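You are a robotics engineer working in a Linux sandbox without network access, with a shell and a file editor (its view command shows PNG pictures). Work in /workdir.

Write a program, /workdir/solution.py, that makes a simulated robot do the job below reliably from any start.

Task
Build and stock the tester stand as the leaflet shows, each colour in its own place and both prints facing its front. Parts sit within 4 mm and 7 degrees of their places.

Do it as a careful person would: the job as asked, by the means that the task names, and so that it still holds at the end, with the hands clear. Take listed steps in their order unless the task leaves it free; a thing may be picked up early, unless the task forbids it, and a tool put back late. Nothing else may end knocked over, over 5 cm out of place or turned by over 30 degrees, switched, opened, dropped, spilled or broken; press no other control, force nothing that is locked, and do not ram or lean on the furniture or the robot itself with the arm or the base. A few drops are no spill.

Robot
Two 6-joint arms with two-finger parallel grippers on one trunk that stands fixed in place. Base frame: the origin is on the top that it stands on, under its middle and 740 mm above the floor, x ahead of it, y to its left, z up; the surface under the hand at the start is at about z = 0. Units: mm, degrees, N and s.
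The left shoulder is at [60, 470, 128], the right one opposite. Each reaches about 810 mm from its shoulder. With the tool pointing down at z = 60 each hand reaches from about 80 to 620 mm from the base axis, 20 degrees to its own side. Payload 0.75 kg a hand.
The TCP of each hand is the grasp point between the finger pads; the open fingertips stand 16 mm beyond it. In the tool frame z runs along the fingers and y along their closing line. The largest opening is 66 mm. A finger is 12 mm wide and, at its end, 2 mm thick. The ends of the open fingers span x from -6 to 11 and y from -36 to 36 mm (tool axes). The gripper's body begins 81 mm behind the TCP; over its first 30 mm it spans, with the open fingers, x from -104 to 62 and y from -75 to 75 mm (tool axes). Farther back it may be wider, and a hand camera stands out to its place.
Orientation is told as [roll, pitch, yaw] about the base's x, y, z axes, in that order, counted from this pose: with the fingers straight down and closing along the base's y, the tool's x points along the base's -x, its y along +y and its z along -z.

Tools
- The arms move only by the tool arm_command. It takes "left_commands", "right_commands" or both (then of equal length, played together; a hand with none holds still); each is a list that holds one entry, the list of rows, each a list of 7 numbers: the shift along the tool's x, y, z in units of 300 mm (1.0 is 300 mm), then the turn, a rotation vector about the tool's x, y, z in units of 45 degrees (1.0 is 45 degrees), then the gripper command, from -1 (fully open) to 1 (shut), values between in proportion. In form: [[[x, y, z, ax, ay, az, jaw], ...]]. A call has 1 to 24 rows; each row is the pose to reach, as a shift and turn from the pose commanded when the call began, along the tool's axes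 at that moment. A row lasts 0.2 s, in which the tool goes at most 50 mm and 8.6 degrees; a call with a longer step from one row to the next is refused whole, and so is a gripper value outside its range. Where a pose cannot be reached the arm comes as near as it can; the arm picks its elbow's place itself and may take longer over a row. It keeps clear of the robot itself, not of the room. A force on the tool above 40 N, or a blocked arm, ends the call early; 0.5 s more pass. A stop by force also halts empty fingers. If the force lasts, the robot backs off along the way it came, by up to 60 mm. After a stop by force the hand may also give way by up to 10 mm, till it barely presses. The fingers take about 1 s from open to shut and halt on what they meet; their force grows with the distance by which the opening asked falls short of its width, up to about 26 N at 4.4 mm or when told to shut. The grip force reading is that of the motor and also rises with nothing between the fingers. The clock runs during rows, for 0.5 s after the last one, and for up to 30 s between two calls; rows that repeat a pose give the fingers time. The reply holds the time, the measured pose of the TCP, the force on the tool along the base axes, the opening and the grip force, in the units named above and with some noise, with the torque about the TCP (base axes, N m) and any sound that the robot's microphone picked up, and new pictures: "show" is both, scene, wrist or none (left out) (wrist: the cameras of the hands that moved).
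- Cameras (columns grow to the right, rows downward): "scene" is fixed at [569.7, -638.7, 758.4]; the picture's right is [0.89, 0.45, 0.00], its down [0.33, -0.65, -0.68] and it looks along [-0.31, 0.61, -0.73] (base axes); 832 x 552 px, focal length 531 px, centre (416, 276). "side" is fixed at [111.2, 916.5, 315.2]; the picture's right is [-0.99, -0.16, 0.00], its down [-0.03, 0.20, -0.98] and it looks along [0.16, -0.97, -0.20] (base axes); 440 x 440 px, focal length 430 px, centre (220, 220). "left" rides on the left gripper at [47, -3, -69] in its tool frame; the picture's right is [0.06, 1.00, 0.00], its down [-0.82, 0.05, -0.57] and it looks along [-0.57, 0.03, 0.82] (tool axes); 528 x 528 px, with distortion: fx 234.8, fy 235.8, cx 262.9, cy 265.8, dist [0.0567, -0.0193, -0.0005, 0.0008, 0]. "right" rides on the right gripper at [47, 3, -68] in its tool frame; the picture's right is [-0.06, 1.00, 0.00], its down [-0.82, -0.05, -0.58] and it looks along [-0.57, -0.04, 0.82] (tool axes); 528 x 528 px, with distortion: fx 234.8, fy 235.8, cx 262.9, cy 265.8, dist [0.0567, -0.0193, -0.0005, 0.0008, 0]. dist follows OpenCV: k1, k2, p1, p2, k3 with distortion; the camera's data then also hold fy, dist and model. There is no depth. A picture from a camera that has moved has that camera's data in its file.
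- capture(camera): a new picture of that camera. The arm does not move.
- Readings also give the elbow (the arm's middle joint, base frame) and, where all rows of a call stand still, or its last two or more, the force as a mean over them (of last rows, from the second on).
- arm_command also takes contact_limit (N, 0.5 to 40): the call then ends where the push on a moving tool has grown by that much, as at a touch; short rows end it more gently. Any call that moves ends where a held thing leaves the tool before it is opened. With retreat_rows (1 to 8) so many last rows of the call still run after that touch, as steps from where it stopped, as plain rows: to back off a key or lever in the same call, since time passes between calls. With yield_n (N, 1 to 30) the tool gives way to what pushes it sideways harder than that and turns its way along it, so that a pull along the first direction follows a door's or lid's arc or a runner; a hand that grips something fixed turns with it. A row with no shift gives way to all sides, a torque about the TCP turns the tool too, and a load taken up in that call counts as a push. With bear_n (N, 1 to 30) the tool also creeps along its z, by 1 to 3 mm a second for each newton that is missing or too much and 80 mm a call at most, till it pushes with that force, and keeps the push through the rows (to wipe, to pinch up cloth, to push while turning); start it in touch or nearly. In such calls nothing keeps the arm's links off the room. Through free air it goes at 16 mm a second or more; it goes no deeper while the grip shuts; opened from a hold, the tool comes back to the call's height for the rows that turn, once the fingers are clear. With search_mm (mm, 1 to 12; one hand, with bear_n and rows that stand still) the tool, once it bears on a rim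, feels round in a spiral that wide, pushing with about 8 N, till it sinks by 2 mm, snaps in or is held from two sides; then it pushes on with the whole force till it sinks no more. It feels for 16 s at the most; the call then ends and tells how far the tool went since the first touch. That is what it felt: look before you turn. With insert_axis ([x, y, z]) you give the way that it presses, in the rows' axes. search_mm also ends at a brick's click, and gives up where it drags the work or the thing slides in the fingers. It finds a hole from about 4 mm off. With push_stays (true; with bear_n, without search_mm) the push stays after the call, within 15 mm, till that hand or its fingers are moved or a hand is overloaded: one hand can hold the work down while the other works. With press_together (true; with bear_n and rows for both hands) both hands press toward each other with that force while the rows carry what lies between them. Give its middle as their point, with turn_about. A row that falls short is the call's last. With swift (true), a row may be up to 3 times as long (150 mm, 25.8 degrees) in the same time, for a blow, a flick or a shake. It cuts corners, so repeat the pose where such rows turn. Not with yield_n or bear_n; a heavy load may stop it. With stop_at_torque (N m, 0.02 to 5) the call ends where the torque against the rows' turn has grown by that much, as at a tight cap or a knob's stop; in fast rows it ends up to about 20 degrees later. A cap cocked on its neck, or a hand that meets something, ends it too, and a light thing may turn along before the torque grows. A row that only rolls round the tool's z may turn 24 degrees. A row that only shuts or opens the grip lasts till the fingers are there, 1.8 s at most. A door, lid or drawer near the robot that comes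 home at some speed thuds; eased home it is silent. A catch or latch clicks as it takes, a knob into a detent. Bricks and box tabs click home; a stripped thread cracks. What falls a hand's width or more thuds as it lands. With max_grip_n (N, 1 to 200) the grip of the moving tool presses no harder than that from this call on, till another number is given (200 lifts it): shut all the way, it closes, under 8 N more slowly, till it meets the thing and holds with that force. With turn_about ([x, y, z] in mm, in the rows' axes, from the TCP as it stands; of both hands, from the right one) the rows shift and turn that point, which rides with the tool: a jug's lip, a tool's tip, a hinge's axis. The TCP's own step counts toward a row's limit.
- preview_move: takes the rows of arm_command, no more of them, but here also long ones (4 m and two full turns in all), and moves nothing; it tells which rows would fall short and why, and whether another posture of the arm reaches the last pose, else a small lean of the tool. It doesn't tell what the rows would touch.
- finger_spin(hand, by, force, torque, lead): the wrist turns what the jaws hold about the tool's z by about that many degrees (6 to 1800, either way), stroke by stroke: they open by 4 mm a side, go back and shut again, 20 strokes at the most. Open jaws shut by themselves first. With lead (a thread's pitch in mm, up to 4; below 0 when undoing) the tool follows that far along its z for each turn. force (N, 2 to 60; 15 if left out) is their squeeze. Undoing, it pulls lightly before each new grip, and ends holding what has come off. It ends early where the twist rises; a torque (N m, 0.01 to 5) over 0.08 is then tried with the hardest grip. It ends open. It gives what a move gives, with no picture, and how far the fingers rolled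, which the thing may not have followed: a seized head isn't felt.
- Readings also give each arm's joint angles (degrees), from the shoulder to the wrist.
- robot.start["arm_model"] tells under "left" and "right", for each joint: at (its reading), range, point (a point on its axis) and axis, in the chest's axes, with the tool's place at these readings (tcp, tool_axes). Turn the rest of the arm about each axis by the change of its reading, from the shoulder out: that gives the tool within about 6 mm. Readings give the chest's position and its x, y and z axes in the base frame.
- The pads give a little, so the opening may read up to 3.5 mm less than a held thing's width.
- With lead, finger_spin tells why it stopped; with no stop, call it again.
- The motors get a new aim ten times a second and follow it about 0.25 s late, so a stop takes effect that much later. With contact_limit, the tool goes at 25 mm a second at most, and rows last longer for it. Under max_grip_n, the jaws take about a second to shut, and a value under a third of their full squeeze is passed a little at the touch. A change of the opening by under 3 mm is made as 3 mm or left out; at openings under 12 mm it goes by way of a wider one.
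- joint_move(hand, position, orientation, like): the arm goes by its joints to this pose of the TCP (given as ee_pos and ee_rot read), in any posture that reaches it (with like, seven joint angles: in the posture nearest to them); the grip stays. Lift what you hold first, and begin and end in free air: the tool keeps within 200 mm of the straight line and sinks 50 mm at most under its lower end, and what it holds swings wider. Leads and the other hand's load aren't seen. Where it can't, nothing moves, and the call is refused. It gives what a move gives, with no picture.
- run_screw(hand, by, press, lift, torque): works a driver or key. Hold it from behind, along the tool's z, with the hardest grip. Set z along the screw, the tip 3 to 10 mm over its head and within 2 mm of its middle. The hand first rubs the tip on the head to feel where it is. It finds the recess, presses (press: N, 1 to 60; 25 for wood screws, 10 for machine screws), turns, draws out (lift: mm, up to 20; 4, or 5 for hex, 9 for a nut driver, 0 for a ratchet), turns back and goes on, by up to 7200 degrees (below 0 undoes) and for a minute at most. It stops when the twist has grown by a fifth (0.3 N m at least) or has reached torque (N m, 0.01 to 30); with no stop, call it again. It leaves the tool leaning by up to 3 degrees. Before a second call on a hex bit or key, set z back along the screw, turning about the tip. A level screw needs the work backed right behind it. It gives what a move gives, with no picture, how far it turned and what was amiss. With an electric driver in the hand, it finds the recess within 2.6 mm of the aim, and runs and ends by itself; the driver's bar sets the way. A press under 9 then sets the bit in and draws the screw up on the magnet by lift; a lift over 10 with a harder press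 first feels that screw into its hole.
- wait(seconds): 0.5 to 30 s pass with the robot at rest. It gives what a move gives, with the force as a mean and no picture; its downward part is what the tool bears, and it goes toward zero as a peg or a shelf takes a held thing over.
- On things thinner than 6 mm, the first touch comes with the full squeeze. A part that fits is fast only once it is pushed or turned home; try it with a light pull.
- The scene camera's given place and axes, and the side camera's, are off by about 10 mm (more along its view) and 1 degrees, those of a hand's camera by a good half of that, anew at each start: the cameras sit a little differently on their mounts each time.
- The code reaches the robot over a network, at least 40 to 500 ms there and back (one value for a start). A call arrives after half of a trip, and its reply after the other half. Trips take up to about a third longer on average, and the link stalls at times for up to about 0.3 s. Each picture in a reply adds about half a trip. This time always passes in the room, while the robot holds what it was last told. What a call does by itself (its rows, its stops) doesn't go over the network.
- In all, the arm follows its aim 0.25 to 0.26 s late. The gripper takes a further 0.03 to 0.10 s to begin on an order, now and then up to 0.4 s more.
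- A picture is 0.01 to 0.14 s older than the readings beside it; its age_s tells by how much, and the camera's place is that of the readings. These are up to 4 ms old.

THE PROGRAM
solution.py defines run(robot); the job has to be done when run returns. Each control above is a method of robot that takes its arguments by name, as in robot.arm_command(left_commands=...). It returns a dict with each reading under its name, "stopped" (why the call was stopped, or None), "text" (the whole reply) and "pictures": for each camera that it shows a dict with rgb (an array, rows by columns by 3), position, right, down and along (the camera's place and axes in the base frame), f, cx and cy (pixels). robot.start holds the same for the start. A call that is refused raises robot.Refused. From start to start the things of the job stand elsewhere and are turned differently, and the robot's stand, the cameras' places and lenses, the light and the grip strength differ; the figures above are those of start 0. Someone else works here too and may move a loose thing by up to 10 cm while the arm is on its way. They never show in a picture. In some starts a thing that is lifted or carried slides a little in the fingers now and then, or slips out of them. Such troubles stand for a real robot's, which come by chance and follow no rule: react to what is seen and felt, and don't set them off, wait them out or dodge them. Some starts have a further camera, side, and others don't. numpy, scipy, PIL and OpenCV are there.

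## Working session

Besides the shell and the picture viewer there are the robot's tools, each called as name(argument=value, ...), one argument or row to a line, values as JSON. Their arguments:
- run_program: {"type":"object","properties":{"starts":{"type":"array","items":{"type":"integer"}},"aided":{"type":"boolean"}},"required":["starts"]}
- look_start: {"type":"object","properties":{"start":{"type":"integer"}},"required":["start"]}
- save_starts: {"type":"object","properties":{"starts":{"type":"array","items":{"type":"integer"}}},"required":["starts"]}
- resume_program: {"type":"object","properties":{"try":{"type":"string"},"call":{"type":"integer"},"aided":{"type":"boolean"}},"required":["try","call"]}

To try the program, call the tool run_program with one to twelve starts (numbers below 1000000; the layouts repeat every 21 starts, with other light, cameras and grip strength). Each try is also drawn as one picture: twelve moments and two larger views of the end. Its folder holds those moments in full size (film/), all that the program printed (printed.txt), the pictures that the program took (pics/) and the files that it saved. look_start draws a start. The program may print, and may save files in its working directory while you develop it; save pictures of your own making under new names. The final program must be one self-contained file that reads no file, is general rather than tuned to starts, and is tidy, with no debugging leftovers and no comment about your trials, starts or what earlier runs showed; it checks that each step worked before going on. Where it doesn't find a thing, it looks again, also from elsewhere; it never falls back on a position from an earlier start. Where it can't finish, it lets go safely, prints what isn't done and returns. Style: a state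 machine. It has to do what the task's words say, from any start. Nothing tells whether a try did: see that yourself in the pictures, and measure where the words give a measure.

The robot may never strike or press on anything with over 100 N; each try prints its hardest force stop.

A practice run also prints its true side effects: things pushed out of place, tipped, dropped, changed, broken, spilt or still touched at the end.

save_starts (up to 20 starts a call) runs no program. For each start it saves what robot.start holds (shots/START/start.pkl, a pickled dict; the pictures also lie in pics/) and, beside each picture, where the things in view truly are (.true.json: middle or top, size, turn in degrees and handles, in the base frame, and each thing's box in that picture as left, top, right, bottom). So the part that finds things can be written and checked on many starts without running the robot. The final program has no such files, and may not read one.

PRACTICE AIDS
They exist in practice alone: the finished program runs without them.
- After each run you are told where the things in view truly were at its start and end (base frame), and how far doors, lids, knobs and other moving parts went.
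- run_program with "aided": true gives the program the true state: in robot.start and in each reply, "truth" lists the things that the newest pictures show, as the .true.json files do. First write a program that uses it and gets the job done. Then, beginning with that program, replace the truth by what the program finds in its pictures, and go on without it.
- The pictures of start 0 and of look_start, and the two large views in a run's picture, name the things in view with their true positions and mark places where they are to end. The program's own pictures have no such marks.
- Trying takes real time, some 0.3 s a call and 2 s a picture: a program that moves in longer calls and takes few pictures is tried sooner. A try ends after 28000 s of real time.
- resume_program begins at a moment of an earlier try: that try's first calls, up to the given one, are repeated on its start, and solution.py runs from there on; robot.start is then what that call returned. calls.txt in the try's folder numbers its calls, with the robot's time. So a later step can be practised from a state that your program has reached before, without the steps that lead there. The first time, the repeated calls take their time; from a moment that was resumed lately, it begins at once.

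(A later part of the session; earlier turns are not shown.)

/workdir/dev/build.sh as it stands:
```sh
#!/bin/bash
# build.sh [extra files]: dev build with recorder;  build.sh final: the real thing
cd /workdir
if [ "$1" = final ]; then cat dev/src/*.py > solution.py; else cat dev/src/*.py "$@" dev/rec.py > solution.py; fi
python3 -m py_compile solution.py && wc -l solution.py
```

```bash
cd /workdir && cat dev/src/70_cell.py dev/src/80_transfer.py
```

```text
# ---------------------------------------------------------------- the two arms in their room

POST = [block(90, 90, 0, 700, is_round=True), block(130, 130, 0, 60, is_round=True)]
BEYOND = [block(500, 400, 0, 145, 400, 660)]
# Until the parts and the leaflet have been found, the arms keep clear of all the room where they might be.
UNSEEN_PARTS = [block(700, 1300, 0, 80, 300), block(330, 700, 0, 145, 300, 440)]
UNSEEN_LEAFLET = [solid.at(planar(425, y, 0)) for solid in LEAFLET_SOLIDS for y in (-140, 280, 700)]


class Cell:
    """Both arms, what stands around them, and safe travel among it."""

    def __init__(self, robot):
        self.robot = robot
        self.arms = [Arm(robot, "left"), Arm(robot, "right")]
        bases = [block(230, 230, 0, 70, *arm.chain.shoulder[:2], is_round=True) for arm in self.arms]
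        self.fixtures = {"robot": POST + bases, "beyond": BEYOND, "unseen parts": UNSEEN_PARTS, "leaflet": UNSEEN_LEAFLET}
        self.plinth = None
        self.parts = []

    def other(self, arm):
        return self.arms[arm is self.arms[0]]

    def obstacles(self, arm, ignored=(), with_plinth=True):
        """What this arm has to keep clear of; without an arm, all but the robot."""
        solids = [solid for group in self.fixtures.values() for solid in group]
        if arm is not None:
            solids += arm_solids(self.other(arm))
            ignored = (*ignored, arm.held)
        if self.plinth is not None and with_plinth:
            solids.append(PLINTH_BLOCK.at(self.plinth))
        return solids + [solid for part in self.parts if part not in ignored for solid in part.solids()]

    def occluders(self, ignored=(), with_plinth=True):
        """The solids that are known to stand in the way of a view."""
        unseen = self.fixtures.get("unseen parts", []) + UNSEEN_LEAFLET
        return [solid for solid in self.obstacles(None, ignored, with_plinth) if solid not in unseen]

    def skin(self, arm):
        if arm.held is None:
            return hand_skin(arm.opening)
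        return np.vstack([hand_skin(arm.width), with_room(apply(inv(arm.grip), arm.held.kind.skin), 2.0)])

    def travel(self, arm, goal):
        """Takes the arm through free air to these joint readings."""
        skin, solids = self.skin(arm), self.obstacles(arm)
        path = plan_path(arm, goal, skin, solids, 12) or plan_path(arm, goal, skin, solids, 3)
        if path is None:
            raise Setback("no free way for the %s arm" % arm.name)
        arm.follow(path)

    def park(self, arm):
        goal = arm.joints(pose(TOOL_DOWN, arm.chain.shoulder * [0, 0.92, 0] + [280, 0, 230]))
        if abs(goal - arm.q)[:3].max() > 3 * DEG:
            self.travel(arm, goal)

    def free(self, arm, tools, room=15.0):
        """Those of the tool poses that the arm reaches with room to spare."""
        tools = tools[arm.reaches(tools)]
        if not len(tools):
            return tools
        return tools[arm_clearance(arm, arm.joints(tools), self.skin(arm), self.obstacles(arm)) >= room]

    def nearest(self, arm, tools):
        """The joint readings of the tool pose that takes the least travel and the least bent wrist."""
        q = arm.joints(tools)
        return q[(abs(q - arm.q) @ [2, 2, 2, 1, 1, 0.4] + abs(q[:, 3])).argmin()]

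    def find_mounts(self):
        for arm in self.arms:
            mount = find_mount(View(self.robot.start["pictures"][arm.name], arm))
            for x in (260, 200, 320):
                if mount is None:
                    self.travel(arm, arm.joints(pose(TOOL_DOWN, (x, arm.chain.shoulder[1] * 0.6, 230))))
                    mount = find_mount(arm.look())
            if mount is None:
                raise Setback("the %s camera does not show the fingers" % arm.name)
            arm.rough_mount = mount

    def first_sight_of_plinth(self, arm):
        known = [] if self.plinth is None else [self.plinth[:2, 3]]
        for x, y in known + [(250, 20), (150, 20), (340, 20), (250, 120), (250, -80), (150, 120), (150, -80)]:
            tools = self.free(arm, viewpoints(arm, (x, y, 0), (340,), attitudes((-30, 0, 30), (0,), (-20, -10, 0, 10, 20))))
            if len(tools):
                self.travel(arm, self.nearest(arm, tools))
                view = arm.look()
                match = find_plinth(view)
                if match:
                    return view, match
        raise Setback("the plinth is not to be seen")

    def calibrate(self):
        """Learns where each hand truly is by looking at the plinth from many postures. Returns the views."""
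        sightings = []
        for arm in self.arms:
            self.park(self.other(arm))
            view, match = self.first_sight_of_plinth(arm)
            sightings.append((view, inv(view.camera) @ match.place, match.covariance))
            self.plinth, misses = calibrate(self.arms, sightings, levelled(match.place))
            tools = self.free(arm, viewpoints(arm, self.plinth[:3, 3], (215, 270), attitudes(
                range(-180, 180, 20), (-30, -15, 0, 15, 30), (-25, 0, 25))), 22)
            for goal in sorted(informative(arm, tools, 8), key=lambda q: q[5]):
                self.travel(arm, goal)
                view = arm.look()
                match = find_plinth(view)
                if match:
                    sightings.append((view, inv(view.camera) @ match.place, match.covariance))
                    self.plinth, misses = calibrate(self.arms, sightings, self.plinth)
            if sum(sighting[0].arm is arm and miss < 4 for sighting, miss in zip(sightings, misses)) < 5:
                raise Setback("too few clear views of the plinth from the %s hand" % arm.name)
        return [sighting[0] for sighting in sightings]

    def widen_view(self, arm):
        """Has the empty fingers open with the next move, if there is room for that."""
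        if arm_clearance(arm, arm.q[None], hand_skin(Arm.OPEN), self.occluders())[0] > 3:
            arm.opening = Arm.OPEN

    def view_of(self, arm, target, distances, orientations, room=15.0):
        """A picture of the target from the handiest of these viewpoints, or None if none is to be had."""
        tools = self.free(arm, viewpoints(arm, target, distances, orientations), room)
        if not len(tools):
            return None
        self.travel(arm, self.nearest(arm, tools))
        return arm.look()

    def views_around(self, target, count, distances, yaws, tilts=(-20, 0, 20)):
        """Pictures of the target from so many of these sides, taken by whichever empty hand gets there."""
        views = []
        for yaw in yaws:
            orientations = attitudes((yaw - 20, yaw, yaw + 20), tilts, (-15, 0, 15))
            for arm in sorted(self.arms, key=lambda arm: norm(arm.chain.shoulder - target)):
                if len(views) < count and arm.held is None and arm.reaches(viewpoints(arm, target, distances, orientations)).any():
                    self.park(self.other(arm))
                    self.widen_view(arm)
                    view = self.view_of(arm, target, distances, orientations)
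                    if view:
                        views.append(view)
                        break
        return views

    def side_views(self, arm, part, count):
        """Yields pictures of the part from aslant, where heights show; each from another side, the clearest side first."""
        self.widen_view(arm)
        body = part.solids()[0]
        distances = np.array([190, 240]) + max(0, 2.5 * body.half[2] - 95)
        tools = self.free(arm, viewpoints(arm, body.place[:3, 3], distances, attitudes(range(-180, 180, 30), (-45, -30, -10))))
        if len(tools):
            q, occluders, cameras = arm.joints(tools), self.occluders((part,)), tools @ arm.mount()
            sights = body.local(cameras[:, :3, 3])
            seen = np.array([len(visible_edges(part.edges, camera, part.place, occluders)) for camera in cameras])
            broadside = abs(sights[:, :2]) @ body.half[1::-1] / norm(sights) / norm(body.half[:2])
            merits = seen / max(seen.max(), 1) + np.minimum(broadside, 0.65) - 0.06 * abs(q - arm.q).sum(1)
            for _ in range(count):
                if merits.max() > -np.inf:
                    best = merits.argmax()
                    merits[norm(tools[:, :3, 0] - tools[best, :3, 0]) < 0.6] = -np.inf
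                    self.travel(arm, q[best])
                    yield arm.look()

    def stand_edges(self, eye):
        members = [(part, part.socket) for part in self.parts if part.socket is not None]
        return group_edges(eye, plinth_edges(eye), members, (DECK, POT))

    def move_plinth(self, place):
        self.plinth = levelled(place)
        for part in self.parts:
            if part.socket is not None:
                part.place = self.plinth @ part.socket

    def track_plinth(self, view):
        """The plinth's pose as this view has it, small errors of the arm included; None if it is not where it was."""
        occluders = [solid for part in self.parts if part.socket is None for solid in part.solids()]
        for mm, degrees, reaches in ((2, 0.5, (8, 5, 3, 2, 2)), (8, 3, (24, 16, 10, 6, 3, 2))):
            match = match_edges(view, view.camera, self.stand_edges, self.plinth,
                                leeway(view.camera, self.plinth, mm, degrees, (1, 0.3)), reaches, occluders)
            if match.clarity > CLEAR or match.count < 20:
                if match.count > 70:
                    self.move_plinth(match.place)
                return match.place
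        return None


# ---------------------------------------------------------------- choosing a grip

STAND_OFF = 45.0


def is_in_stand(cell, place):
    return PLINTH_BLOCK.at(cell.plinth).distance(place[:3, 3] * [1, 1, 0]) <= 0


def lift_for(cell, part, place):
    """How far the part has to be lifted straight up before it is free."""
    return max(28.0, part.seat[2, 3] + part.kind.depth + 12 - place[2, 3] if is_in_stand(cell, place) else 0)


def station_costs(cell, arm, part, place, grips, opening, rise, backing):
    """For each of these grips of the part at this place: how awkward it is, infinite where it can't be had."""
    tools, skin = place @ grips, hand_skin(opening)
    stations = np.array([tools, shift(z=rise) @ tools, shift(z=-4) @ tools, tools @ shift(z=-backing)])
    costs = np.full(len(tools), np.inf)
    usable = arm.reaches(stations.reshape(-1, 4, 4)).reshape(4, -1).all(0)
    if usable.any():
        q = arm.joints(stations[:, usable].reshape(-1, 4, 4)).reshape(4, -1, 6)
        room = np.min([arm_clearance(arm, angles, skin, cell.obstacles(None, (part,))) for angles in q[[0, 3]]]
                      + [clearance(tools[usable], skin[skin[:, 2] < -55], part.solids(place))], 0)
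        q = q / DEG
        excess = [45 - q[..., 2].min(0), 35 - q[..., 4].min(0), abs(q[0, :, 5]) - 150, 3 * (q[0, :, 1] - 61), 6 * (5 - room)]
        costs[usable] = np.where(room > -0.6, ((np.maximum(0, excess) / 12) ** 2).sum(0) + (q[0, :, 3] / 45) ** 2, np.inf)
    return costs


class Transfer:
    """One trip of a part: how awkward it is, the arm, its hold and grip, and the goal; its socket if that is in the stand."""

    def __init__(self, cost=np.inf, arm=None, hold=None, grip=None, goal=None, socket=None):
        self.cost, self.arm, self.hold, self.grip, self.goal, self.socket = cost, arm, hold, grip, goal, socket


def best_transfer(cell, part, start, goal):
    """The least awkward way to take the part from the start to the goal."""
    kind, best = part.kind, Transfer()
    for hold, arm in itertools.product(kind.holds, cell.arms):
        if hold.costs.min() > best.cost:
            continue
        taking = station_costs(cell, arm, part, start, hold.grips, hold.taking, lift_for(cell, part, start), STAND_OFF)
        if np.isfinite(taking).any():
            leaving = station_costs(cell, arm, part, goal, hold.grips, hold.leaving, kind.depth + 12, 20)
            costs = hold.costs + taking + np.array([leaving[hold.turned(angle)] for angle in kind.symmetries])
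            turning, grip = np.unravel_index(costs.argmin(), costs.shape)
            if costs.min() < best.cost:
                turned = goal @ turn(z=kind.symmetries[turning])
                socket = inv(cell.plinth) @ turned if is_in_stand(cell, goal) else None
                best = Transfer(costs.min(), arm, hold, hold.grips[grip], turned, socket)
    return best


def free_spots(cell, part, near):
    """Places on the table with room all round for the part, the nearest first."""
    points = ground_grid((80, 441), (-340, 301), 10, 40).reshape(-1, 3)
    room = np.min([solid.distance(points) for solid in cell.occluders((part,))], 0)
    points = points[room > 45 + norm(part.kind.solids[0].half[:2])]
    return [planar(*point[:2]) for point in sorted(points, key=lambda point: norm(point - near))]


def halfway_stops(cell, part):
    """Halfway stops where the part can be left, to be taken up again with another grip or by the other hand.

    Each comes with the goal that follows it and with what the detour costs.
    """
    seat, spots = cell.plinth @ part.seat, free_spots(cell, part, (part.place[:3, 3] + cell.plinth[:3, 3]) / 2)
    slots = [cell.plinth @ other.seat for other in cell.parts
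             if other.kind is part.kind is PANEL and other is not part and other.socket is None and part.socket is None]
    for stop in spots[:24:2] if part.kind in (POT, LIPSTICK) else slots:
        yield stop, seat, 6
    if part.place[2, 2] < 0.8 and part.kind in (PANEL, LIPSTICK):
        body = part.kind.solids[0]
        flat = flattened(part, part.place)
        flat = shift(*body.half[0] * UP - (flat @ body.place)[:3, 3]) @ flat
        for spot, yaw in itertools.product(spots[:15:3], range(0, 360, 45)):
            for goal in [seat] + slots if part.kind is PANEL else [spot]:
                yield spot @ turn(z=yaw) @ flat, goal, 6 if goal is seat else 20


def plan_transfer(cell, part):
    """The next trip of the part: to its seat, or to a halfway stop if that is much handier."""
    best = best_transfer(cell, part, part.place, cell.plinth @ part.seat)
    # A lipstick that lies is better stood up first, since the hand that has picked it up sees little of the deck.
    least = best.cost + 30 * (part.kind is LIPSTICK and part.place[2, 2] < 0.5)
    for stop, goal, penalty in halfway_stops(cell, part) if least > 14 else ():
        first = best_transfer(cell, part, part.place, stop) if penalty < least else Transfer()
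        if first.cost + penalty < least:
            cost = first.cost + penalty + best_transfer(cell, part, first.goal, goal).cost
            if cost < least:
                best, least = first, cost
    return best


# ---------------------------------------------------------------- putting a part in

def slid_grip(view, arm, may_have_pivoted):
    """The grip after what the picture shows of how the part has slid, or pivoted, between the pads."""
    match = find_in_hand(view, arm, (0, -3, 3, 6, 9, 12), (0, -6, 6, -12, 12, -18, 18) if may_have_pivoted else (0,))
    if match.clarity < CLEAR:
        return arm.grip
    change = untwist(arm.grip @ match.place)
    shares = np.full(6, 1.0 if norm(change[3:]) > 3 * DEG or (may_have_pivoted and norm(change[:2]) > 2.5) else arm.held.kind.sway)
    shares[2] = abs(change[2]) > 2.5
    return inv(twist(shares * change)) @ arm.grip


def measured_grip(view, arm):
    """The grip on a part that was taken up from where it had fallen, and may sit between the pads in any way."""
    mount, pads = arm.mount(), arm.grip @ shift(*PINCH)
    covariance = moved(spread((3, 0.3, 3), (2, 6, 2)), pads) + moved(spread(0.15, 0.1), arm.grip @ mount)
    steps = list(itertools.product((0, -5, 5), (0, -5, 5), (0, -10, 10)))
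    matches = [match_edges(view, mount, arm.held.edges, inv(pads @ shift(x, 0, z) @ turn(y=pivot) @ shift(*-PINCH)), covariance, (6, 4, 3, 2))
               for x, z, pivot in steps]
    best = max(zip(matches, steps), key=lambda pair: pair[0].clarity - 0.002 * norm(pair[1]))[0]
    return inv(best.place) if best.clarity > CLEAR else arm.grip


def set_down(arm, goal):
    """Lowers the hand from above this pose till the held part, or a fingertip beside it, bears on the table."""
    goal = shift(z=max(0, 1 - apply(goal, hand_skin(arm.width)[:, :3])[:, 2].min())) @ goal
    arm.glide(shift(z=8) @ goal)
    arm.settle(shift(z=8) @ goal, PINCH, 3.0, 2.0, 1.0, 3)
    arm.touch_down(goal)


def put_aside(cell, arm):
    """Leaves a part that the hand still holds on a free spot of the table."""
    if not arm.holds():
        arm.held = None
        return
    part, tool = arm.held, arm.tool()
    points = apply(arm.held_place(), part.kind.skin)
    foot = np.r_[points[:, :2].mean(0), points[:, 2].min()]
    hovers = cell.free(arm, np.array([shift(*spot[:3, 3] - foot + 25 * UP) @ tool for spot in free_spots(cell, part, foot)]), 5)
    if len(hovers):
        cell.travel(arm, arm.joints(hovers[0]))
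        set_down(arm, shift(z=-25) @ hovers[0])
    part.place, arm.held = arm.held_place(), None
    arm.set_opening(min(arm.width + 10, Arm.OPEN))
    arm.glide(arm.tool() @ shift(z=-STAND_OFF), is_free=False)


def leading_corner(arm):
    """The end at which a held card goes in first, and that corner of it in the tool's frame."""
    side = -1 if arm.grip[0, 3] > 15 else 1
    return side, apply(inv(arm.grip), (side * arm.held.kind.solids[0].half[0], 0, 0))


def card_pose(arm, goal, overshoot, tilt):
    """The held card's pose with its leading corner so far beyond its place, and with this share of its entering tilt."""
    side, kind = leading_corner(arm)[0], arm.held.kind
    return goal @ shift(x=side * overshoot) @ kind.cocked(side, 0.7 * tilt * kind.depth)


def hook_in(arm, goal):
    """Dips a corner of the held card into its slot, draws it against the slot's end and levels the card there."""
    corner, level = leading_corner(arm)[1], 0.55 * arm.held.kind.depth
    arm.lower_by_shoulder(corner, apply(inv(goal) @ arm.tool(), corner)[2] - level)
    for overshoot, tilt in ((3.0, 1), (2.0, 0)):
        arm.glide(shift(z=level) @ card_pose(arm, goal, overshoot, tilt) @ arm.grip, 2, rest=2, is_free=False)


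def sink(arm, goal, mouth):
    """Pushes the held part gently down into its place. Returns how far it has stayed above the bottom.

    The goal is its pose at the bottom; the mouth is the same pose as the opening at the top has it.
    """
    kind = arm.held.kind
    reach = max(kind.solids[0].half[:2])

    def offset():
        return untwist(inv(goal) @ arm.held_place())

    if isinstance(kind, Card):
        hook_in(arm, goal)
        mouth = card_pose(arm, goal, 2.0, 0)
    else:
        arm.lower_by_shoulder(inv(arm.grip)[:3, 3], offset()[2] - max(kind.depth - 6.5, 0))
    stalls, before = 0, np.inf
    for _ in range(30):
        left = offset()[2]
        stalls = stalls + 1 if before - left < 1.5 else 0
        has_entered, before = left < kind.depth - 3.5, left
        if stalls > (0 if left < 2.2 else 4 if has_entered else 3):
            break
        line = twist(np.clip((left - 5) / (kind.depth - 5), 0, 1) * untwist(inv(goal) @ mouth))
        if has_entered and stalls:
            line = shift(*np.clip(0.5 * (offset()[:2] - line[:2, 3]), -1, 1)) @ line
        push = min(9, max(5, left + 3.5)) + 1.5 * stalls if has_entered else 6
        target = shift(z=left - push) @ goal @ line
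        if stalls:
            radius = 0.5 + 0.5 * stalls
            swing = 0 if kind is POT else min(radius / reach / DEG, 1.5)
            wiggle = [planar(radius * np.cos(angle), radius * np.sin(angle), swing * np.sin(1.5 * angle))
                      for angle in np.arange(1, 7) * np.pi / 3 + stalls]
            arm.follow(arm.joints(target @ np.array(wiggle + [np.eye(4)]) @ arm.grip), rest=1, is_free=False)
        else:
            arm.glide(target @ arm.grip, 5, rest=1, is_free=False)
    return offset()[2]


def find_seated(view, part, place, occluders):
    """Fits a part that should sit at this place, but may have stayed above it, wholly or with one end."""
    kind, covariance = part.kind, spread((0.8, 0.8, 3.0), (1.5, 1.5, 2))
    matches = [match_edges(view, view.camera, part.edges, place, covariance, (5, 3, 2, 2), occluders, start=shift(z=height) @ place)
               for height in (0, 5, 10)]
    matches += [match_edges(view, view.camera, part.edges, place @ kind.cocked(side, kind.depth), covariance, (5, 3, 2, 2), occluders)
                for side in (-1, 1) if kind not in (LIPSTICK, POT)]
    return max(matches, key=lambda match: match.clarity - 0.008 * abs(match.place[2, 3] - place[2, 3]))


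def seat_miss(cell, view, part, socket):
    """The twist from the socket to where the view shows the part, or None if it does not show it clearly."""
    plinth = cell.track_plinth(view)
    if plinth is None:
        return None
    match = find_seated(view, part, plinth @ socket, cell.occluders((part,), with_plinth=False))
    return untwist(inv(plinth @ socket) @ match.place) if match.clarity > CLEAR - 0.04 and match.count > 15 else None


def sits_right(miss):
    return miss is not None and norm(miss[:2]) < 3.5 and abs(miss[2]) < 3.2 and norm(miss[3:]) < 5.5 * DEG
```

```bash
cd /workdir && cat dev/src/90_job.py
```

```text
# ---------------------------------------------------------------- the job

class State(enum.Enum):
    CALIBRATE = enum.auto()
    READ_LEAFLET = enum.auto()
    SURVEY = enum.auto()
    CHOOSE = enum.auto()
    SEARCH = enum.auto()
    APPROACH = enum.auto()
    GRASP = enum.auto()
    CARRY = enum.auto()
    FIND_STAND = enum.auto()
    ALIGN = enum.auto()
    INSERT = enum.auto()
    RELEASE = enum.auto()
    VERIFY = enum.auto()
    RECOVER = enum.auto()
    INSPECT = enum.auto()
    FINISH = enum.auto()
    END = enum.auto()


SURVEY_SPOTS = dict(right=[(400, -130), (440, -270), (420, -420), (280, -400), (260, -250), (240, -90), (80, -110), (60, -270)],
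                    left=[(70, 130), (210, 230), (340, 230), (400, 90)])
SEARCH_OFFSETS = ((0, 0), (-170, 0), (0, -170), (0, 170), (170, 0))
ALL_ROUND = np.array([0, 180, 90, 270, 45, 225, 135, 315])
MOST_SETBACKS = 8


def area_around(point, radius):
    return tuple((max(low, middle - radius), min(high, middle + radius)) for (low, high), middle in zip(TABLE, point))


class Job:
    """The state machine: each state has a method of its name, which returns the next state."""

    def __init__(self, robot):
        self.robot, self.cell = robot, Cell(robot)
        self.views = []
        self.part = self.transfer = None
        self.is_grip_sure = True
        self.setbacks = self.rounds = self.insertions = 0
        self.goal = self.mouth = None

    def run(self):
        state = State.CALIBRATE
        while state is not State.END:
            try:
                state = getattr(self, state.name.lower())()
            except (Setback, self.robot.Refused) as setback:
                print("%s: %s" % (state.name.lower().replace("_", " "), setback))
                state = self.after_setback(state)

    def after_setback(self, state):
        counter = self.part or self
        counter.setbacks += 1
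        if counter.setbacks > MOST_SETBACKS:
            return State.FINISH
        return State.RECOVER if self.part else state

    # ------------------------------------------------------------ getting to know the scene

    def calibrate(self):
        for arm in self.cell.arms:
            arm.take_control()
        self.cell.find_mounts()
        self.views = self.cell.calibrate()
        return State.READ_LEAFLET

    def read_leaflet(self):
        """Finds the leaflet and reads from it which colour goes where."""
        cell = self.cell
        for x, y in ((500, -120), (500, -240), (500, 0), (470, 120), (470, -60), (530, -180)):
            arm = cell.arms[y < 60]
            cell.park(cell.other(arm))
            view = cell.view_of(arm, (x, y, 50), (280, 320), attitudes((-20, 0, 20), (-25, -10)))
            match = view and find_leaflet(view)
            if match and match.clarity > 0.6:
                lipsticks = read_colours(view, match.place, LIPSTICK_X, ROW_Y, LIPSTICK_TINTS)
                pots = read_colours(view, match.place, POT_X, POT_Y, POT_TINTS)
                if lipsticks and pots:
                    cell.fixtures["leaflet"] = [solid.at(levelled(match.place)) for solid in LEAFLET_SOLIDS]
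                    cell.parts = kit(lipsticks, pots)
                    self.views.append(view)
                    return State.SURVEY
        raise Setback("the leaflet is not to be read")

    def survey(self):
        """Looks over the table, from other sides in each further round, till all parts are found."""
        cell = self.cell
        yaw = (0, 50, -50, 100, -100)[self.rounds % 5]
        self.rounds += 1
        for arm in reversed(cell.arms):
            cell.park(cell.other(arm))
            for spot in SURVEY_SPOTS[arm.name]:
                for steps in ((0,), (-12, 0, 12), (-25, 0, 25)):
                    view = cell.view_of(arm, (*spot, 0), (330,), attitudes(yaw + 1.5 * np.array(steps), steps, steps))
                    if view:
                        self.views.append(view)
                        break
        self.locate_parts()
        missing = [part.name for part in cell.parts if part.place is None]
        if missing:
            self.views = self.views[-30:]
            raise Setback("not found yet: " + ", ".join(missing))
        del cell.fixtures["unseen parts"]
        self.views = []
        self.order_panels()
        return State.CHOOSE

    def locate_parts(self):
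        """Looks in the views so far for the parts whose places are not known yet."""
        cell, views = self.cell, self.views
        parts = [part for part in cell.parts if part.place is None]
        if any(part.name in RACK_PLACES for part in parts):
            self.locate_rack([part for part in parts if part.name in RACK_PLACES])
        for part in parts:
            if part.kind is DECK:
                part.place = find_deck(views, cell.occluders(), TABLE)
                if part.place is not None:
                    cell.fixtures["rest"] = [solid.at(part.place) for solid in REST_SOLIDS]
        # The beige lipstick looks much like the table, so it is looked for when the others no longer mislead.
        for part in sorted(parts, key=lambda part: (part.kind is LIPSTICK, part.colour == "beige")):
            if part.kind in (POT, LIPSTICK):
                part.place = (find_pot if part.kind is POT else find_lipstick)(views, part, cell.occluders(), TABLE)

    def locate_rack(self, parts):
        cell = self.cell
        rack = find_rack(self.views, cell.occluders())
        if rack is not None:
            cell.fixtures["rack"] = [RACK_BLOCK.at(rack)]
            for part in parts:
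                part.place = rack @ RACK_PLACES[part.name]
            for part in parts:
                if isinstance(part.kind, Card):
                    part.place = with_print_in_front(self.views, part, cell.occluders((part,)))
                part.home = part.place

    def order_panels(self):
        """The seat that is harder to reach is filled first, so that the other can serve as a halfway stop."""
        cell = self.cell
        first, second = cell.parts[:2]
        costs = [best_transfer(cell, first, first.place, cell.plinth @ part.seat).cost for part in (first, second)]
        if costs[1] > costs[0]:
            first.seat, second.seat = second.seat, first.seat

    # ------------------------------------------------------------ taking a part

    def choose(self):
        """Takes on the leaflet's next step and plans how to do it."""
        self.transfer = None
        self.part = next((part for part in self.cell.parts if not part.is_seated), None)
        if self.part is None:
            return State.INSPECT
        if self.part.place is None:
            return State.SEARCH
        transfer = plan_transfer(self.cell, self.part)
        if transfer.arm is None:
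            self.lose_track()
            raise Setback("no grip takes the %s to its seat" % self.part.name)
        self.transfer, self.insertions = transfer, 0
        return State.APPROACH

    def lose_track(self, point=None):
        part = self.part
        part.last_seen = (part.solids()[0].place[:3, 3] if point is None else point) * [1, 1, 0]
        part.place = part.socket = None

    def search(self):
        """Looks for a part that is not where it was: first near there, then farther off."""
        cell, part = self.cell, self.part
        size = part.kind.solids[0].half.max()
        cell.fixtures["unseen parts"] = [UNSEEN_PARTS[0], block(300, 300, 0, 2 * min(size, 85), *part.last_seen[:2])]
        stations = [] if part.home is None else [part.home]
        for offset in SEARCH_OFFSETS:
            spot = part.last_seen + (*offset, 0)
            for _ in range(2):
                views = cell.views_around(spot, 4, np.array([240, 300]) + size / 2, ALL_ROUND + 37 * part.setbacks, (-10, 5))
                place = find_lost(views, part, stations, cell.occluders((part,)), area_around(spot, 130 + size))
                if place is None or place[2, 2] > 0.999 or norm(part.solids(place)[0].place[:2, 3] - spot[:2]) < 50:
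                    break
                spot = part.solids(place)[0].place[:3, 3]
            if place is not None:
                part.place = place
                del cell.fixtures["unseen parts"]
                return State.CHOOSE
        raise Setback("the %s is not to be found" % part.name)

    def approach(self):
        """Brings the open fingers round the part, aiming anew by a picture at each stage."""
        cell, part = self.cell, self.part
        arm, hold, grip = self.transfer.arm, self.transfer.hold, self.transfer.grip
        cell.park(cell.other(arm))
        arm.opening = hold.taking
        cell.travel(arm, arm.joints(part.place @ grip @ shift(z=-STAND_OFF - 10)))
        self.sight_part(3.0, (10, 7, 5, 3, 2, 2))
        for backing in (36 if part.kind is PANEL else 26, 5 if hold.is_shallow else 0):
            goal = part.place @ grip @ shift(z=-backing)
            arm.glide(goal)
            arm.settle(goal, PINCH, 1.2, 2.0, 1.0, 5)
            moved_by = self.sight_part(1.0, (5, 3, 2, 2))
        if moved_by > 1.5:
            arm.settle(part.place @ grip @ shift(z=-backing), PINCH, 1.2, 2.0, 1.0, 5)
        if hold.is_shallow:
            arm.touch_down(part.place @ grip)
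        return State.GRASP

    def sight_part(self, slack, reaches):
        """Checks in a new picture that the part is still there, and corrects its place. Returns by how much."""
        part, arm = self.part, self.transfer.arm
        view = arm.look()
        covariance = leeway(view.camera, part.place, slack, slack, (0.5, 0.2))
        # A part that lies may mirror the lamps, and then shows other contrasts than it does upright.
        models = [part.edges] + [lambda eye: without_contrast(part.edges(eye))] * bool(part.place[2, 2] < 0.8)
        for model in models:
            match = match_edges(view, view.camera, model, part.place, covariance, reaches, self.cell.obstacles(arm, (part,)))
            if match.clarity > CLEAR - 0.04:
                break
        else:
            self.lose_track()
            raise Setback("the %s is not where it was" % part.name)
        before = part.place
        part.place = levelled(match.place @ inv(before)) @ before
        part.place[:2, 3] = match.place[:2, 3]
        return norm(part.place[:2, 3] - before[:2, 3])

    def grasp(self):
        part, arm, grip = self.part, self.transfer.arm, self.transfer.grip
        arm.set_opening(0, 7)
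        if abs(arm.gap + 1.2 - self.transfer.hold.width) > 2.2:
            self.lose_track()
            raise Setback("the fingers have not closed on the %s" % part.name)
        # The pads centre the part between them, but do not shift it along their faces.
        miss = untwist(inv(part.place @ grip @ shift(*PINCH)) @ arm.tool() @ shift(*PINCH)) * [1, 0, 1, 0, 1, 0]
        arm.held, arm.width = part, self.transfer.hold.width
        arm.grip = grip @ shift(*PINCH) @ twist(miss) @ shift(*-PINCH)
        part.socket = None
        self.is_grip_sure = part.place[2, 2] > 0.999 and not self.transfer.hold.is_shallow
        arm.glide(shift(z=lift_for(self.cell, part, part.place)) @ arm.tool(), is_free=False)
        return State.CARRY

    # ------------------------------------------------------------ putting it in

    def carry(self):
        cell, transfer, arm = self.cell, self.transfer, self.transfer.arm
        self.goal = self.mouth = transfer.goal if transfer.socket is None else cell.plinth @ transfer.socket
        cell.travel(arm, arm.joints(shift(z=self.part.kind.depth + 24) @ self.goal @ arm.grip))
        return State.INSERT if transfer.socket is None else State.ALIGN

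    def find_stand(self):
        """Looks for the plinth where it has been moved to."""
        cell, arm = self.cell, self.transfer.arm
        cell.fixtures["unseen parts"] = [block(500, 500, 0, 145 if self.part.kind is STRIP else 95).at(cell.plinth)]
        cell.park(arm)
        views = cell.views_around(cell.plinth[:3, 3], 3, (310, 360), ALL_ROUND + 37 * self.part.setbacks)
        hidden = [solid for part in cell.parts if part.socket is None and part is not arm.held for solid in part.solids()]
        place = find_stand(views, cell.stand_edges, hidden, area_around(cell.plinth[:3, 3], 300))
        del cell.fixtures["unseen parts"]
        if place is None:
            raise Setback("the plinth is not to be found")
        cell.move_plinth(place)
        cell.park(cell.other(arm))
        return State.CARRY if arm.held else State.CHOOSE

    def align(self):
        """Brings the part just above its opening, aiming anew by a picture at each stage."""
        cell, part, arm = self.cell, self.part, self.transfer.arm
        for is_first in (True, False):
            view = arm.look()
            if is_first:
                self.correct_grip(view)
            part.place = arm.held_place()
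            plinth = cell.track_plinth(view)
            if plinth is None:
                part.setbacks += 1
                return State.FIND_STAND if part.setbacks <= MOST_SETBACKS else State.FINISH
            self.goal = plinth @ self.transfer.socket
            self.mouth = self.through_deck(view, plinth) if part.kind is LIPSTICK else self.goal
            foot = inv(arm.grip)[:3, 3]
            if isinstance(part.kind, Card):
                self.mouth, foot = card_pose(arm, self.goal, -4.5, 1), leading_corner(arm)[1]
            hover = arm.tool(arm.raised_by_shoulder(arm.joints(shift(z=part.kind.depth - 1) @ self.mouth @ arm.grip), foot, 8))
            if is_first:
                arm.glide(shift(z=8) @ hover)
                arm.glide(hover)
                arm.settle(hover, foot, 1.5, 2.0, 0.8, 4)
            else:
                arm.settle(hover, foot, 0.6, 2.0, 0.45, 10)
        return State.INSERT

    def correct_grip(self, view):
        """Takes over what the picture shows of how the part sits between the pads."""
        arm = self.transfer.arm
        if self.is_grip_sure:
            arm.grip = slid_grip(view, arm, self.insertions > 0)
        else:
            arm.grip = measured_grip(view, arm)

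    def through_deck(self, view, plinth):
        """The goal as the deck's hole has it; the deck has some play on its tabs."""
        deck = next(part for part in self.cell.parts if part.kind is DECK)
        match = match_edges(view, view.camera, deck.edges, plinth @ deck.socket, spread((1.0, 0.7, 0.5), (0.5, 0.3, 0.4)),
                            (6, 4, 3, 2, 2), [solid for part in self.cell.parts if part is not deck for solid in part.solids()])
        place = match.place if match.clarity > CLEAR else plinth @ deck.socket
        nominal = min((deck.seat @ turn(z=angle) for angle in DECK.symmetries), key=lambda seat: abs(seat - deck.socket).sum())
        return place @ inv(nominal) @ self.transfer.socket

    def insert(self):
        part, arm = self.part, self.transfer.arm
        if self.transfer.socket is None:
            self.correct_grip(arm.look())
            set_down(arm, self.goal @ arm.grip)
            return State.RELEASE
        self.insertions += 1
        left = sink(arm, self.goal, self.mouth)
        if left > part.kind.shortfall:
            raise Setback("the %s has stopped %.0f mm above its seat" % (part.name, left))
        return State.RELEASE

    def release(self):
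        part, arm = self.part, self.transfer.arm
        arm.relax()
        part.place = self.goal.copy()
        if self.transfer.socket is None:
            part.place[:2, 3] = arm.held_place()[:2, 3]
        arm.held = None
        arm.set_opening(self.transfer.hold.leaving, 6)
        arm.glide(arm.tool() @ shift(z=-STAND_OFF), is_free=False)
        return State.CHOOSE if self.transfer.socket is None else State.VERIFY

    def verify(self):
        self.check_seat(self.transfer.arm, self.transfer.socket)
        return State.CHOOSE

    def check_seat(self, arm, socket):
        """Makes sure by pictures that the part sits in its socket; if it does not, notes where it is instead."""
        cell, part = self.cell, self.part
        misses = []
        for view in cell.side_views(arm, part, 3):
            miss = seat_miss(cell, view, part, socket)
            if sits_right(miss):
                part.socket = socket @ planar(miss[0], miss[1], miss[5] / DEG)
                part.place = cell.plinth @ part.socket
                return
            misses += [] if miss is None else [miss]
        self.transfer = part.socket = None
        if not misses:
            self.lose_track()
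            raise Setback("the %s is not to be seen in its seat" % part.name)
        part.place = cell.plinth @ socket @ twist(np.median(misses, 0))
        raise Setback("the %s does not sit right" % part.name)

    # ------------------------------------------------------------ setbacks and the end

    def recover(self):
        """Gets the hand clear, and goes on from where things really are."""
        part = self.part
        if self.transfer is None:
            return State.CHOOSE
        arm = self.transfer.arm
        if arm.holds():
            arm.relax()
            top = self.goal[2, 3] + part.kind.depth + 20 if self.goal is not None else 0
            arm.glide(shift(z=np.clip(top - arm.held_place()[2, 3], 5, 80)) @ arm.tool(), is_free=False)
            return State.CARRY
        if arm.held is not None:
            # It has dropped out a moment before the arm could stop, so a little way back toward where it came from.
            before, now = (part.solids(place)[0].place[:3, 3] for place in (part.place, arm.held_place()))
            arm.held = None
            self.lose_track(now + (before - now) * min(1, 60 / (norm(before - now) + 1e-9)))
        arm.set_opening(self.transfer.hold.leaving)
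        backed = arm.tool() @ shift(z=-STAND_OFF)
        arm.glide(backed if arm.reaches(backed) else shift(z=30) @ arm.tool(), is_free=False)
        return State.CHOOSE

    def inspect(self):
        """Looks the whole stand over, in case a later step has disturbed an earlier one."""
        cell = self.cell
        views = cell.views_around(apply(cell.plinth, (0, 0, 50)), 2, (260, 310), yaw_of(cell.plinth) + np.array([60, 120, 90, 20, 160]), (-40, -25))
        for part in cell.parts:
            if not any(sits_right(seat_miss(cell, view, part, part.socket)) for view in views):
                self.part = part
                arm = min(cell.arms, key=lambda arm: norm(arm.chain.shoulder - part.place[:3, 3]))
                cell.park(cell.other(arm))
                self.check_seat(arm, part.socket)
        return State.FINISH

    def finish(self):
        """Sets down what is still held, takes the hands away and tells what is not done."""
        cell = self.cell
        for arm in cell.arms:
            for step in (put_aside, Cell.park):
                try:
                    step(cell, arm)
                except (Setback, self.robot.Refused) as setback:
                    print("finish: %s" % setback)
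        undone = [part.name for part in cell.parts if not part.is_seated] if cell.parts else ["the whole stand"]
        print("Not done: %s." % ", ".join(undone) if undone else "The tester stand is built and stocked.")
        return State.END


def run(robot):
    Job(robot).run()
```

```bash
cd /workdir && cat dev/rec.py dev/off.py dev/t_fall.py && dev/build.sh dev/spy.py && df -h /workdir | tail -1 && du -sh runs
```

```text
# ---- dev only: recording
import pickle, time, traceback
LOG = []
TAG = {}


class Recorder:
    def __init__(self, robot):
        self._robot, self.start, self.Refused = robot, robot.start, robot.Refused
        self._keep(robot.start, 'start', {})

    def _keep(self, o, name, kw):
        d = {k: v for k, v in o.items() if k != 'pictures'}
        d['pictures'] = {c: {a: b for a, b in p.items() if a != 'rgb'} for c, p in o.get('pictures', {}).items()}
        d.update(call=name, args=kw, tag=TAG.get('tag'))
        LOG.append(d)

    def __getattr__(self, name):
        def call(**kw):
            o = getattr(self._robot, name)(**kw)
            self._keep(o, name, kw)
            return o
        return call


NOTES = []


def note(kind, **kw):
    NOTES.append(dict(kind=kind, at=len(LOG) - 1, **kw))


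_run = run
_print = print


def print(*a):
    with open('out.txt', 'a') as f:
        _print(*a, file=f)


def run(robot):
    np.set_printoptions(suppress=True, linewidth=220, precision=2)
    t0 = time.process_time()
    try:
        _run(Recorder(robot))
    except Exception:
        print(traceback.format_exc())
        _print(traceback.format_exc()[-300:])
    _print('calls', len(LOG), 'pictures', sum(len(o['pictures']) for o in LOG), 'cpu', round(time.process_time() - t0), 't', LOG[-1].get('t'))
    pickle.dump(LOG, open('log.pkl', 'wb'))
    pickle.dump(NOTES, open('notes.pkl', 'wb'))
import sys,pickle,glob,json,time,types
sys.path.insert(0,'/workdir/dev')
exec(''.join(open(f).read() for f in sorted(glob.glob('/workdir/dev/src/*.py'))))
from mont import mont
np.set_printoptions(suppress=True,linewidth=220,precision=2)
def load(d):
    log=pickle.load(open(d+'/log.pkl','rb'))
    fs={c:sorted(glob.glob(d+f'/pics/*_{c}.png')) for c in('left','right','scene','side')}
    n={c:0 for c in fs}
    for o in log:
        for c,p in o.get('pictures',{}).items():
            p['file']=fs[c][n[c]];n[c]+=1
    return log
def mkarms(start): 
    r=types.SimpleNamespace(start=start);return [Arm(r,'left'),Arm(r,'right')]
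def mkview(o,arm):
    p=dict(o['pictures'][arm.name])
    if 'rgb' not in p: p['rgb']=cv2.imread(p['file'])[:,:,::-1]
    arm.read(o);v=View(p,arm);v.file=p.get('file','');v.rgb=p['rgb'];return v
def draw(v,items=(),scale=1,gain=1.0,mask=False):
    im=cv2.convertScaleAbs(np.ascontiguousarray(v.rgb[:,:,::-1]),alpha=gain)
    if mask: im[cv2.morphologyEx(v.usable,cv2.MORPH_GRADIENT,np.ones((2,2),'u1'))>0]=(255,255,0)
    im=cv2.resize(im,None,fx=scale,fy=scale,interpolation=cv2.INTER_CUBIC)
    for model,place,*rest in items:
        cam=rest[0] if rest else v.camera
        e=model(apply(inv(place),cam[:3,3]))
        for u in v.project(apply(inv(cam)@place,e[:,:3])):
            u=((u+.5)*scale-.5).round().astype(int)
            if 0<=u[0]<im.shape[1] and 0<=u[1]<im.shape[0]: im[u[1]:u[1]+1+(scale>1),u[0]:u[0]+1+(scale>1)]=(0,255,0)
    cv2.putText(im,getattr(v,'file','')[-13:-4],(3,14),0,0.5,(0,255,255),1)
    return im
def tw(T): return untwist(T)/np.repeat([1,DEG],3)
def mounted(start):
    arms=mkarms(start)
    for a in arms: a.rough_mount=find_mount(mkview(start,a))
    return arms
def truth(o,name): return [t for t in o['truth'] if t['name']==name]
class EndOfLog(Exception): pass
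class Replay:
    Refused=RuntimeError
    def __init__(s,d,quiet=False): s.log=load(d);s.i=0;s.start=s._get(0);s.quiet=quiet
    def _get(s,i):
        o=dict(s.log[i]);o['pictures']={c:dict(p,rgb=cv2.imread(p['file'])[:,:,::-1]) for c,p in o['pictures'].items()};return o
    def __getattr__(s,name):
        def call(**kw):
            s.i+=1
            if s.i>=len(s.log): raise EndOfLog()
            if s.log[s.i]['call']!=name or s.log[s.i]['args'].get('show')!=kw.get('show'): raise EndOfLog('diverged at %d'%s.i)
            return s._get(s.i)
        return call
def calibrated(d):
    log=load(d);notes=pickle.load(open(d+'/notes.pkl','rb'));arms=mkarms(log[0]);n=[n for n in notes if n['kind']=='cal'][-1]
    for a,c,m in zip(arms,n['cals'],n['mounts']): a.calibration=np.r_[c,np.zeros(21-len(c))];a.rough_mount=m
    return log,arms,n['plinth'],notes
def tagged(log,arms,*tags): return [mkview(o,a) for o in log if o['tag'] in tags for a in arms if a.name in o['pictures']]
def rectify(v,plane,xr,yr,s=5,cam=None,tick=10,gamma=1):
    cam=v.camera if cam is None else cam
    x,y=np.meshgrid(np.arange(xr[0],xr[1],1/s),np.arange(yr[1],yr[0],-1/s))
    u=v.project(apply(inv(cam)@plane,np.stack([x,y,0*x],-1))).astype('f4')
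    im=cv2.remap(np.ascontiguousarray(v.rgb[:,:,::-1]),u,None,cv2.INTER_CUBIC);im=(255*(im/255.)**gamma).astype('u1')
    for a in range(-300,300,tick):
        if xr[0]<a<xr[1]:
            c=int(round((a-xr[0])*s));im[::6,c]=(0,255,0);cv2.putText(im,str(a),(c+1,10),0,.35,(0,255,255))
        if yr[0]<a<yr[1]:
            r=int(round((yr[1]-a)*s));im[r,::6]=(0,255,0);cv2.putText(im,str(a),(1,r-1),0,.35,(0,255,255))
    return im
XZ=turn(x=90);YZ=turn(z=90)@turn(x=90)

def kind_of(name):
    return PANEL if 'panel' in name else DECK if 'deck' in name else LIPSTICK if 'lipstick' in name else POT if 'pot' in name else HEADER if 'header' in name else STRIP
def part_of(name,place=None): return Part(name,kind_of(name),place,name.split()[0])
def noted(d,*kinds):
    log,arms,pl,notes=calibrated(d);T=[n['T'] for n in notes if n['kind']=='T']
    for n in notes:
        if n['kind'] in kinds:
            a=arms[n['arm']=='right'];n['T']=T and T[0];n['run']=d
            yield n,(lambda a=a,n=n:mkview(log[n['at']],a)),a
def tplace(t): return planar(t['centre'][0],t['centre'][1],t['yaw'],t['foot_top_z'][0])
exec(open('/workdir/dev/truthy.py').read())
def surveyed(d,tags=('survey','leaflet','cal')):
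    log,arms,pl,notes=calibrated(d)
    things=[t for o in log if o['tag'] in ('survey','leaflet','cal','start',None) for t in o.get('truth',[])]
    T=pl@inv(tplace([t for t in things if t['name']=='tester plinth'][0]))
    c=types.SimpleNamespace(plinth=pl);from_truth(c,things,T)
    c.T=T;c.leaflet=[t for t in things if t['name']=='leaflet'][:1];c.arms=arms
    return tagged(log,arms,*tags),c
def cell_of(d,index=0):
    log,arms,pl,notes=calibrated(d);c=Cell(types.SimpleNamespace(start=log[0]));c.arms=arms;c.plinth=pl
    m=[n for n in notes if n['kind']=='map'][index];c.parts=kit(list(LIPSTICK_TINTS),list(POT_TINTS))
    for p in c.parts: p.place=m['places'][p.name]
    first=[n for n in notes if n['kind']=='map'][0]['places']
    del c.fixtures['unseen parts']
    v=[mkview(o,a) for o in log if o['tag']=='read_leaflet' for a in arms if a.name in o['pictures']][-1]
    c.fixtures['leaflet']=[s.at(levelled(find_leaflet(v).place)) for s in LEAFLET_SOLIDS]
    c.fixtures['rest']=[s.at(first['lipstick deck']) for s in REST_SOLIDS]
    c.fixtures['rack']=[RACK_BLOCK.at(first['first side panel']@inv(RACK_PLACES['first side panel']))]
    for a in arms: a.read(log[m['at']])
    return c,log,notes
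exec(open('/workdir/dev/off.py').read())
def DBG(part,f,cl,m,ov):
    ctr=np.mean([part.kind.skin.min(0),part.kind.skin.max(0)],0);print('    ',apply(f,ctr).round(1),f[2,:3],'cl %.2f col %.2f merit %.2f ov %.2f'%(cl,m/max(cl,.01),m,ov))
def case(d,name,nth=0,count=4):
    c,log,notes=cell_of('runs/'+d)
    idx=[i for i,o in enumerate(log) if o['tag']=='search '+name and o['pictures']][nth:nth+count]
    part=[p for p in c.parts if p.name==name][0]
    seats=[n for n in notes if n['kind']=='seated']
    for p in c.parts:
        if p is part: break
        p.place=([n['guess'] for n in seats if n['name']==p.name] or [c.plinth@p.seat])[-1]
    origin=part.place[:3,3].copy();part.place=None
    views=[mkview(log[i],a) for i in idx for a in c.arms if a.name in log[i]['pictures']]
    tr=[t for t in log[idx[0]].get('truth',[]) if t['name'] in name]
    return c,part,views,origin,tr
def show(c,part,views,origin,tr,ims,R=160):
    t0=time.time();occ=c.occluders((part,))
    print(part.name,[(t['centre'],t['yaw'],t['tilt']) for t in tr])
    f=find_lying(views,part,occ,area_around(origin,R))
    print('  time',round(time.time()-t0,1))
    ims+=[draw(v,[(part.edges,f)] if f is not None else []) for v in views[:2]]
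if __name__=='__main__':
    ims=[]
    for d,n,o,k in [('021_start43','second side panel',(181,286,0),0),('021_start43','second side panel',(300,286,0),36),('021_start44','second side panel',(301,283,0),0),('021_start44','second side panel',(401,283,0),36),('021_start45','first side panel',(315,75,0),0),('021_start45','first side panel',(315,300,0),12),('021_start46','first side panel',(244,172,0),0),('020_start28','lipstick deck',(449,-193,0),0)]:
        c,part,views,origin,tr=case(d,n,k)
        show(c,part,views,np.array(o),tr,ims)
2493 solution.py
/dev/vda        252G  4.1G   78G   6% /
2.5G	runs
```

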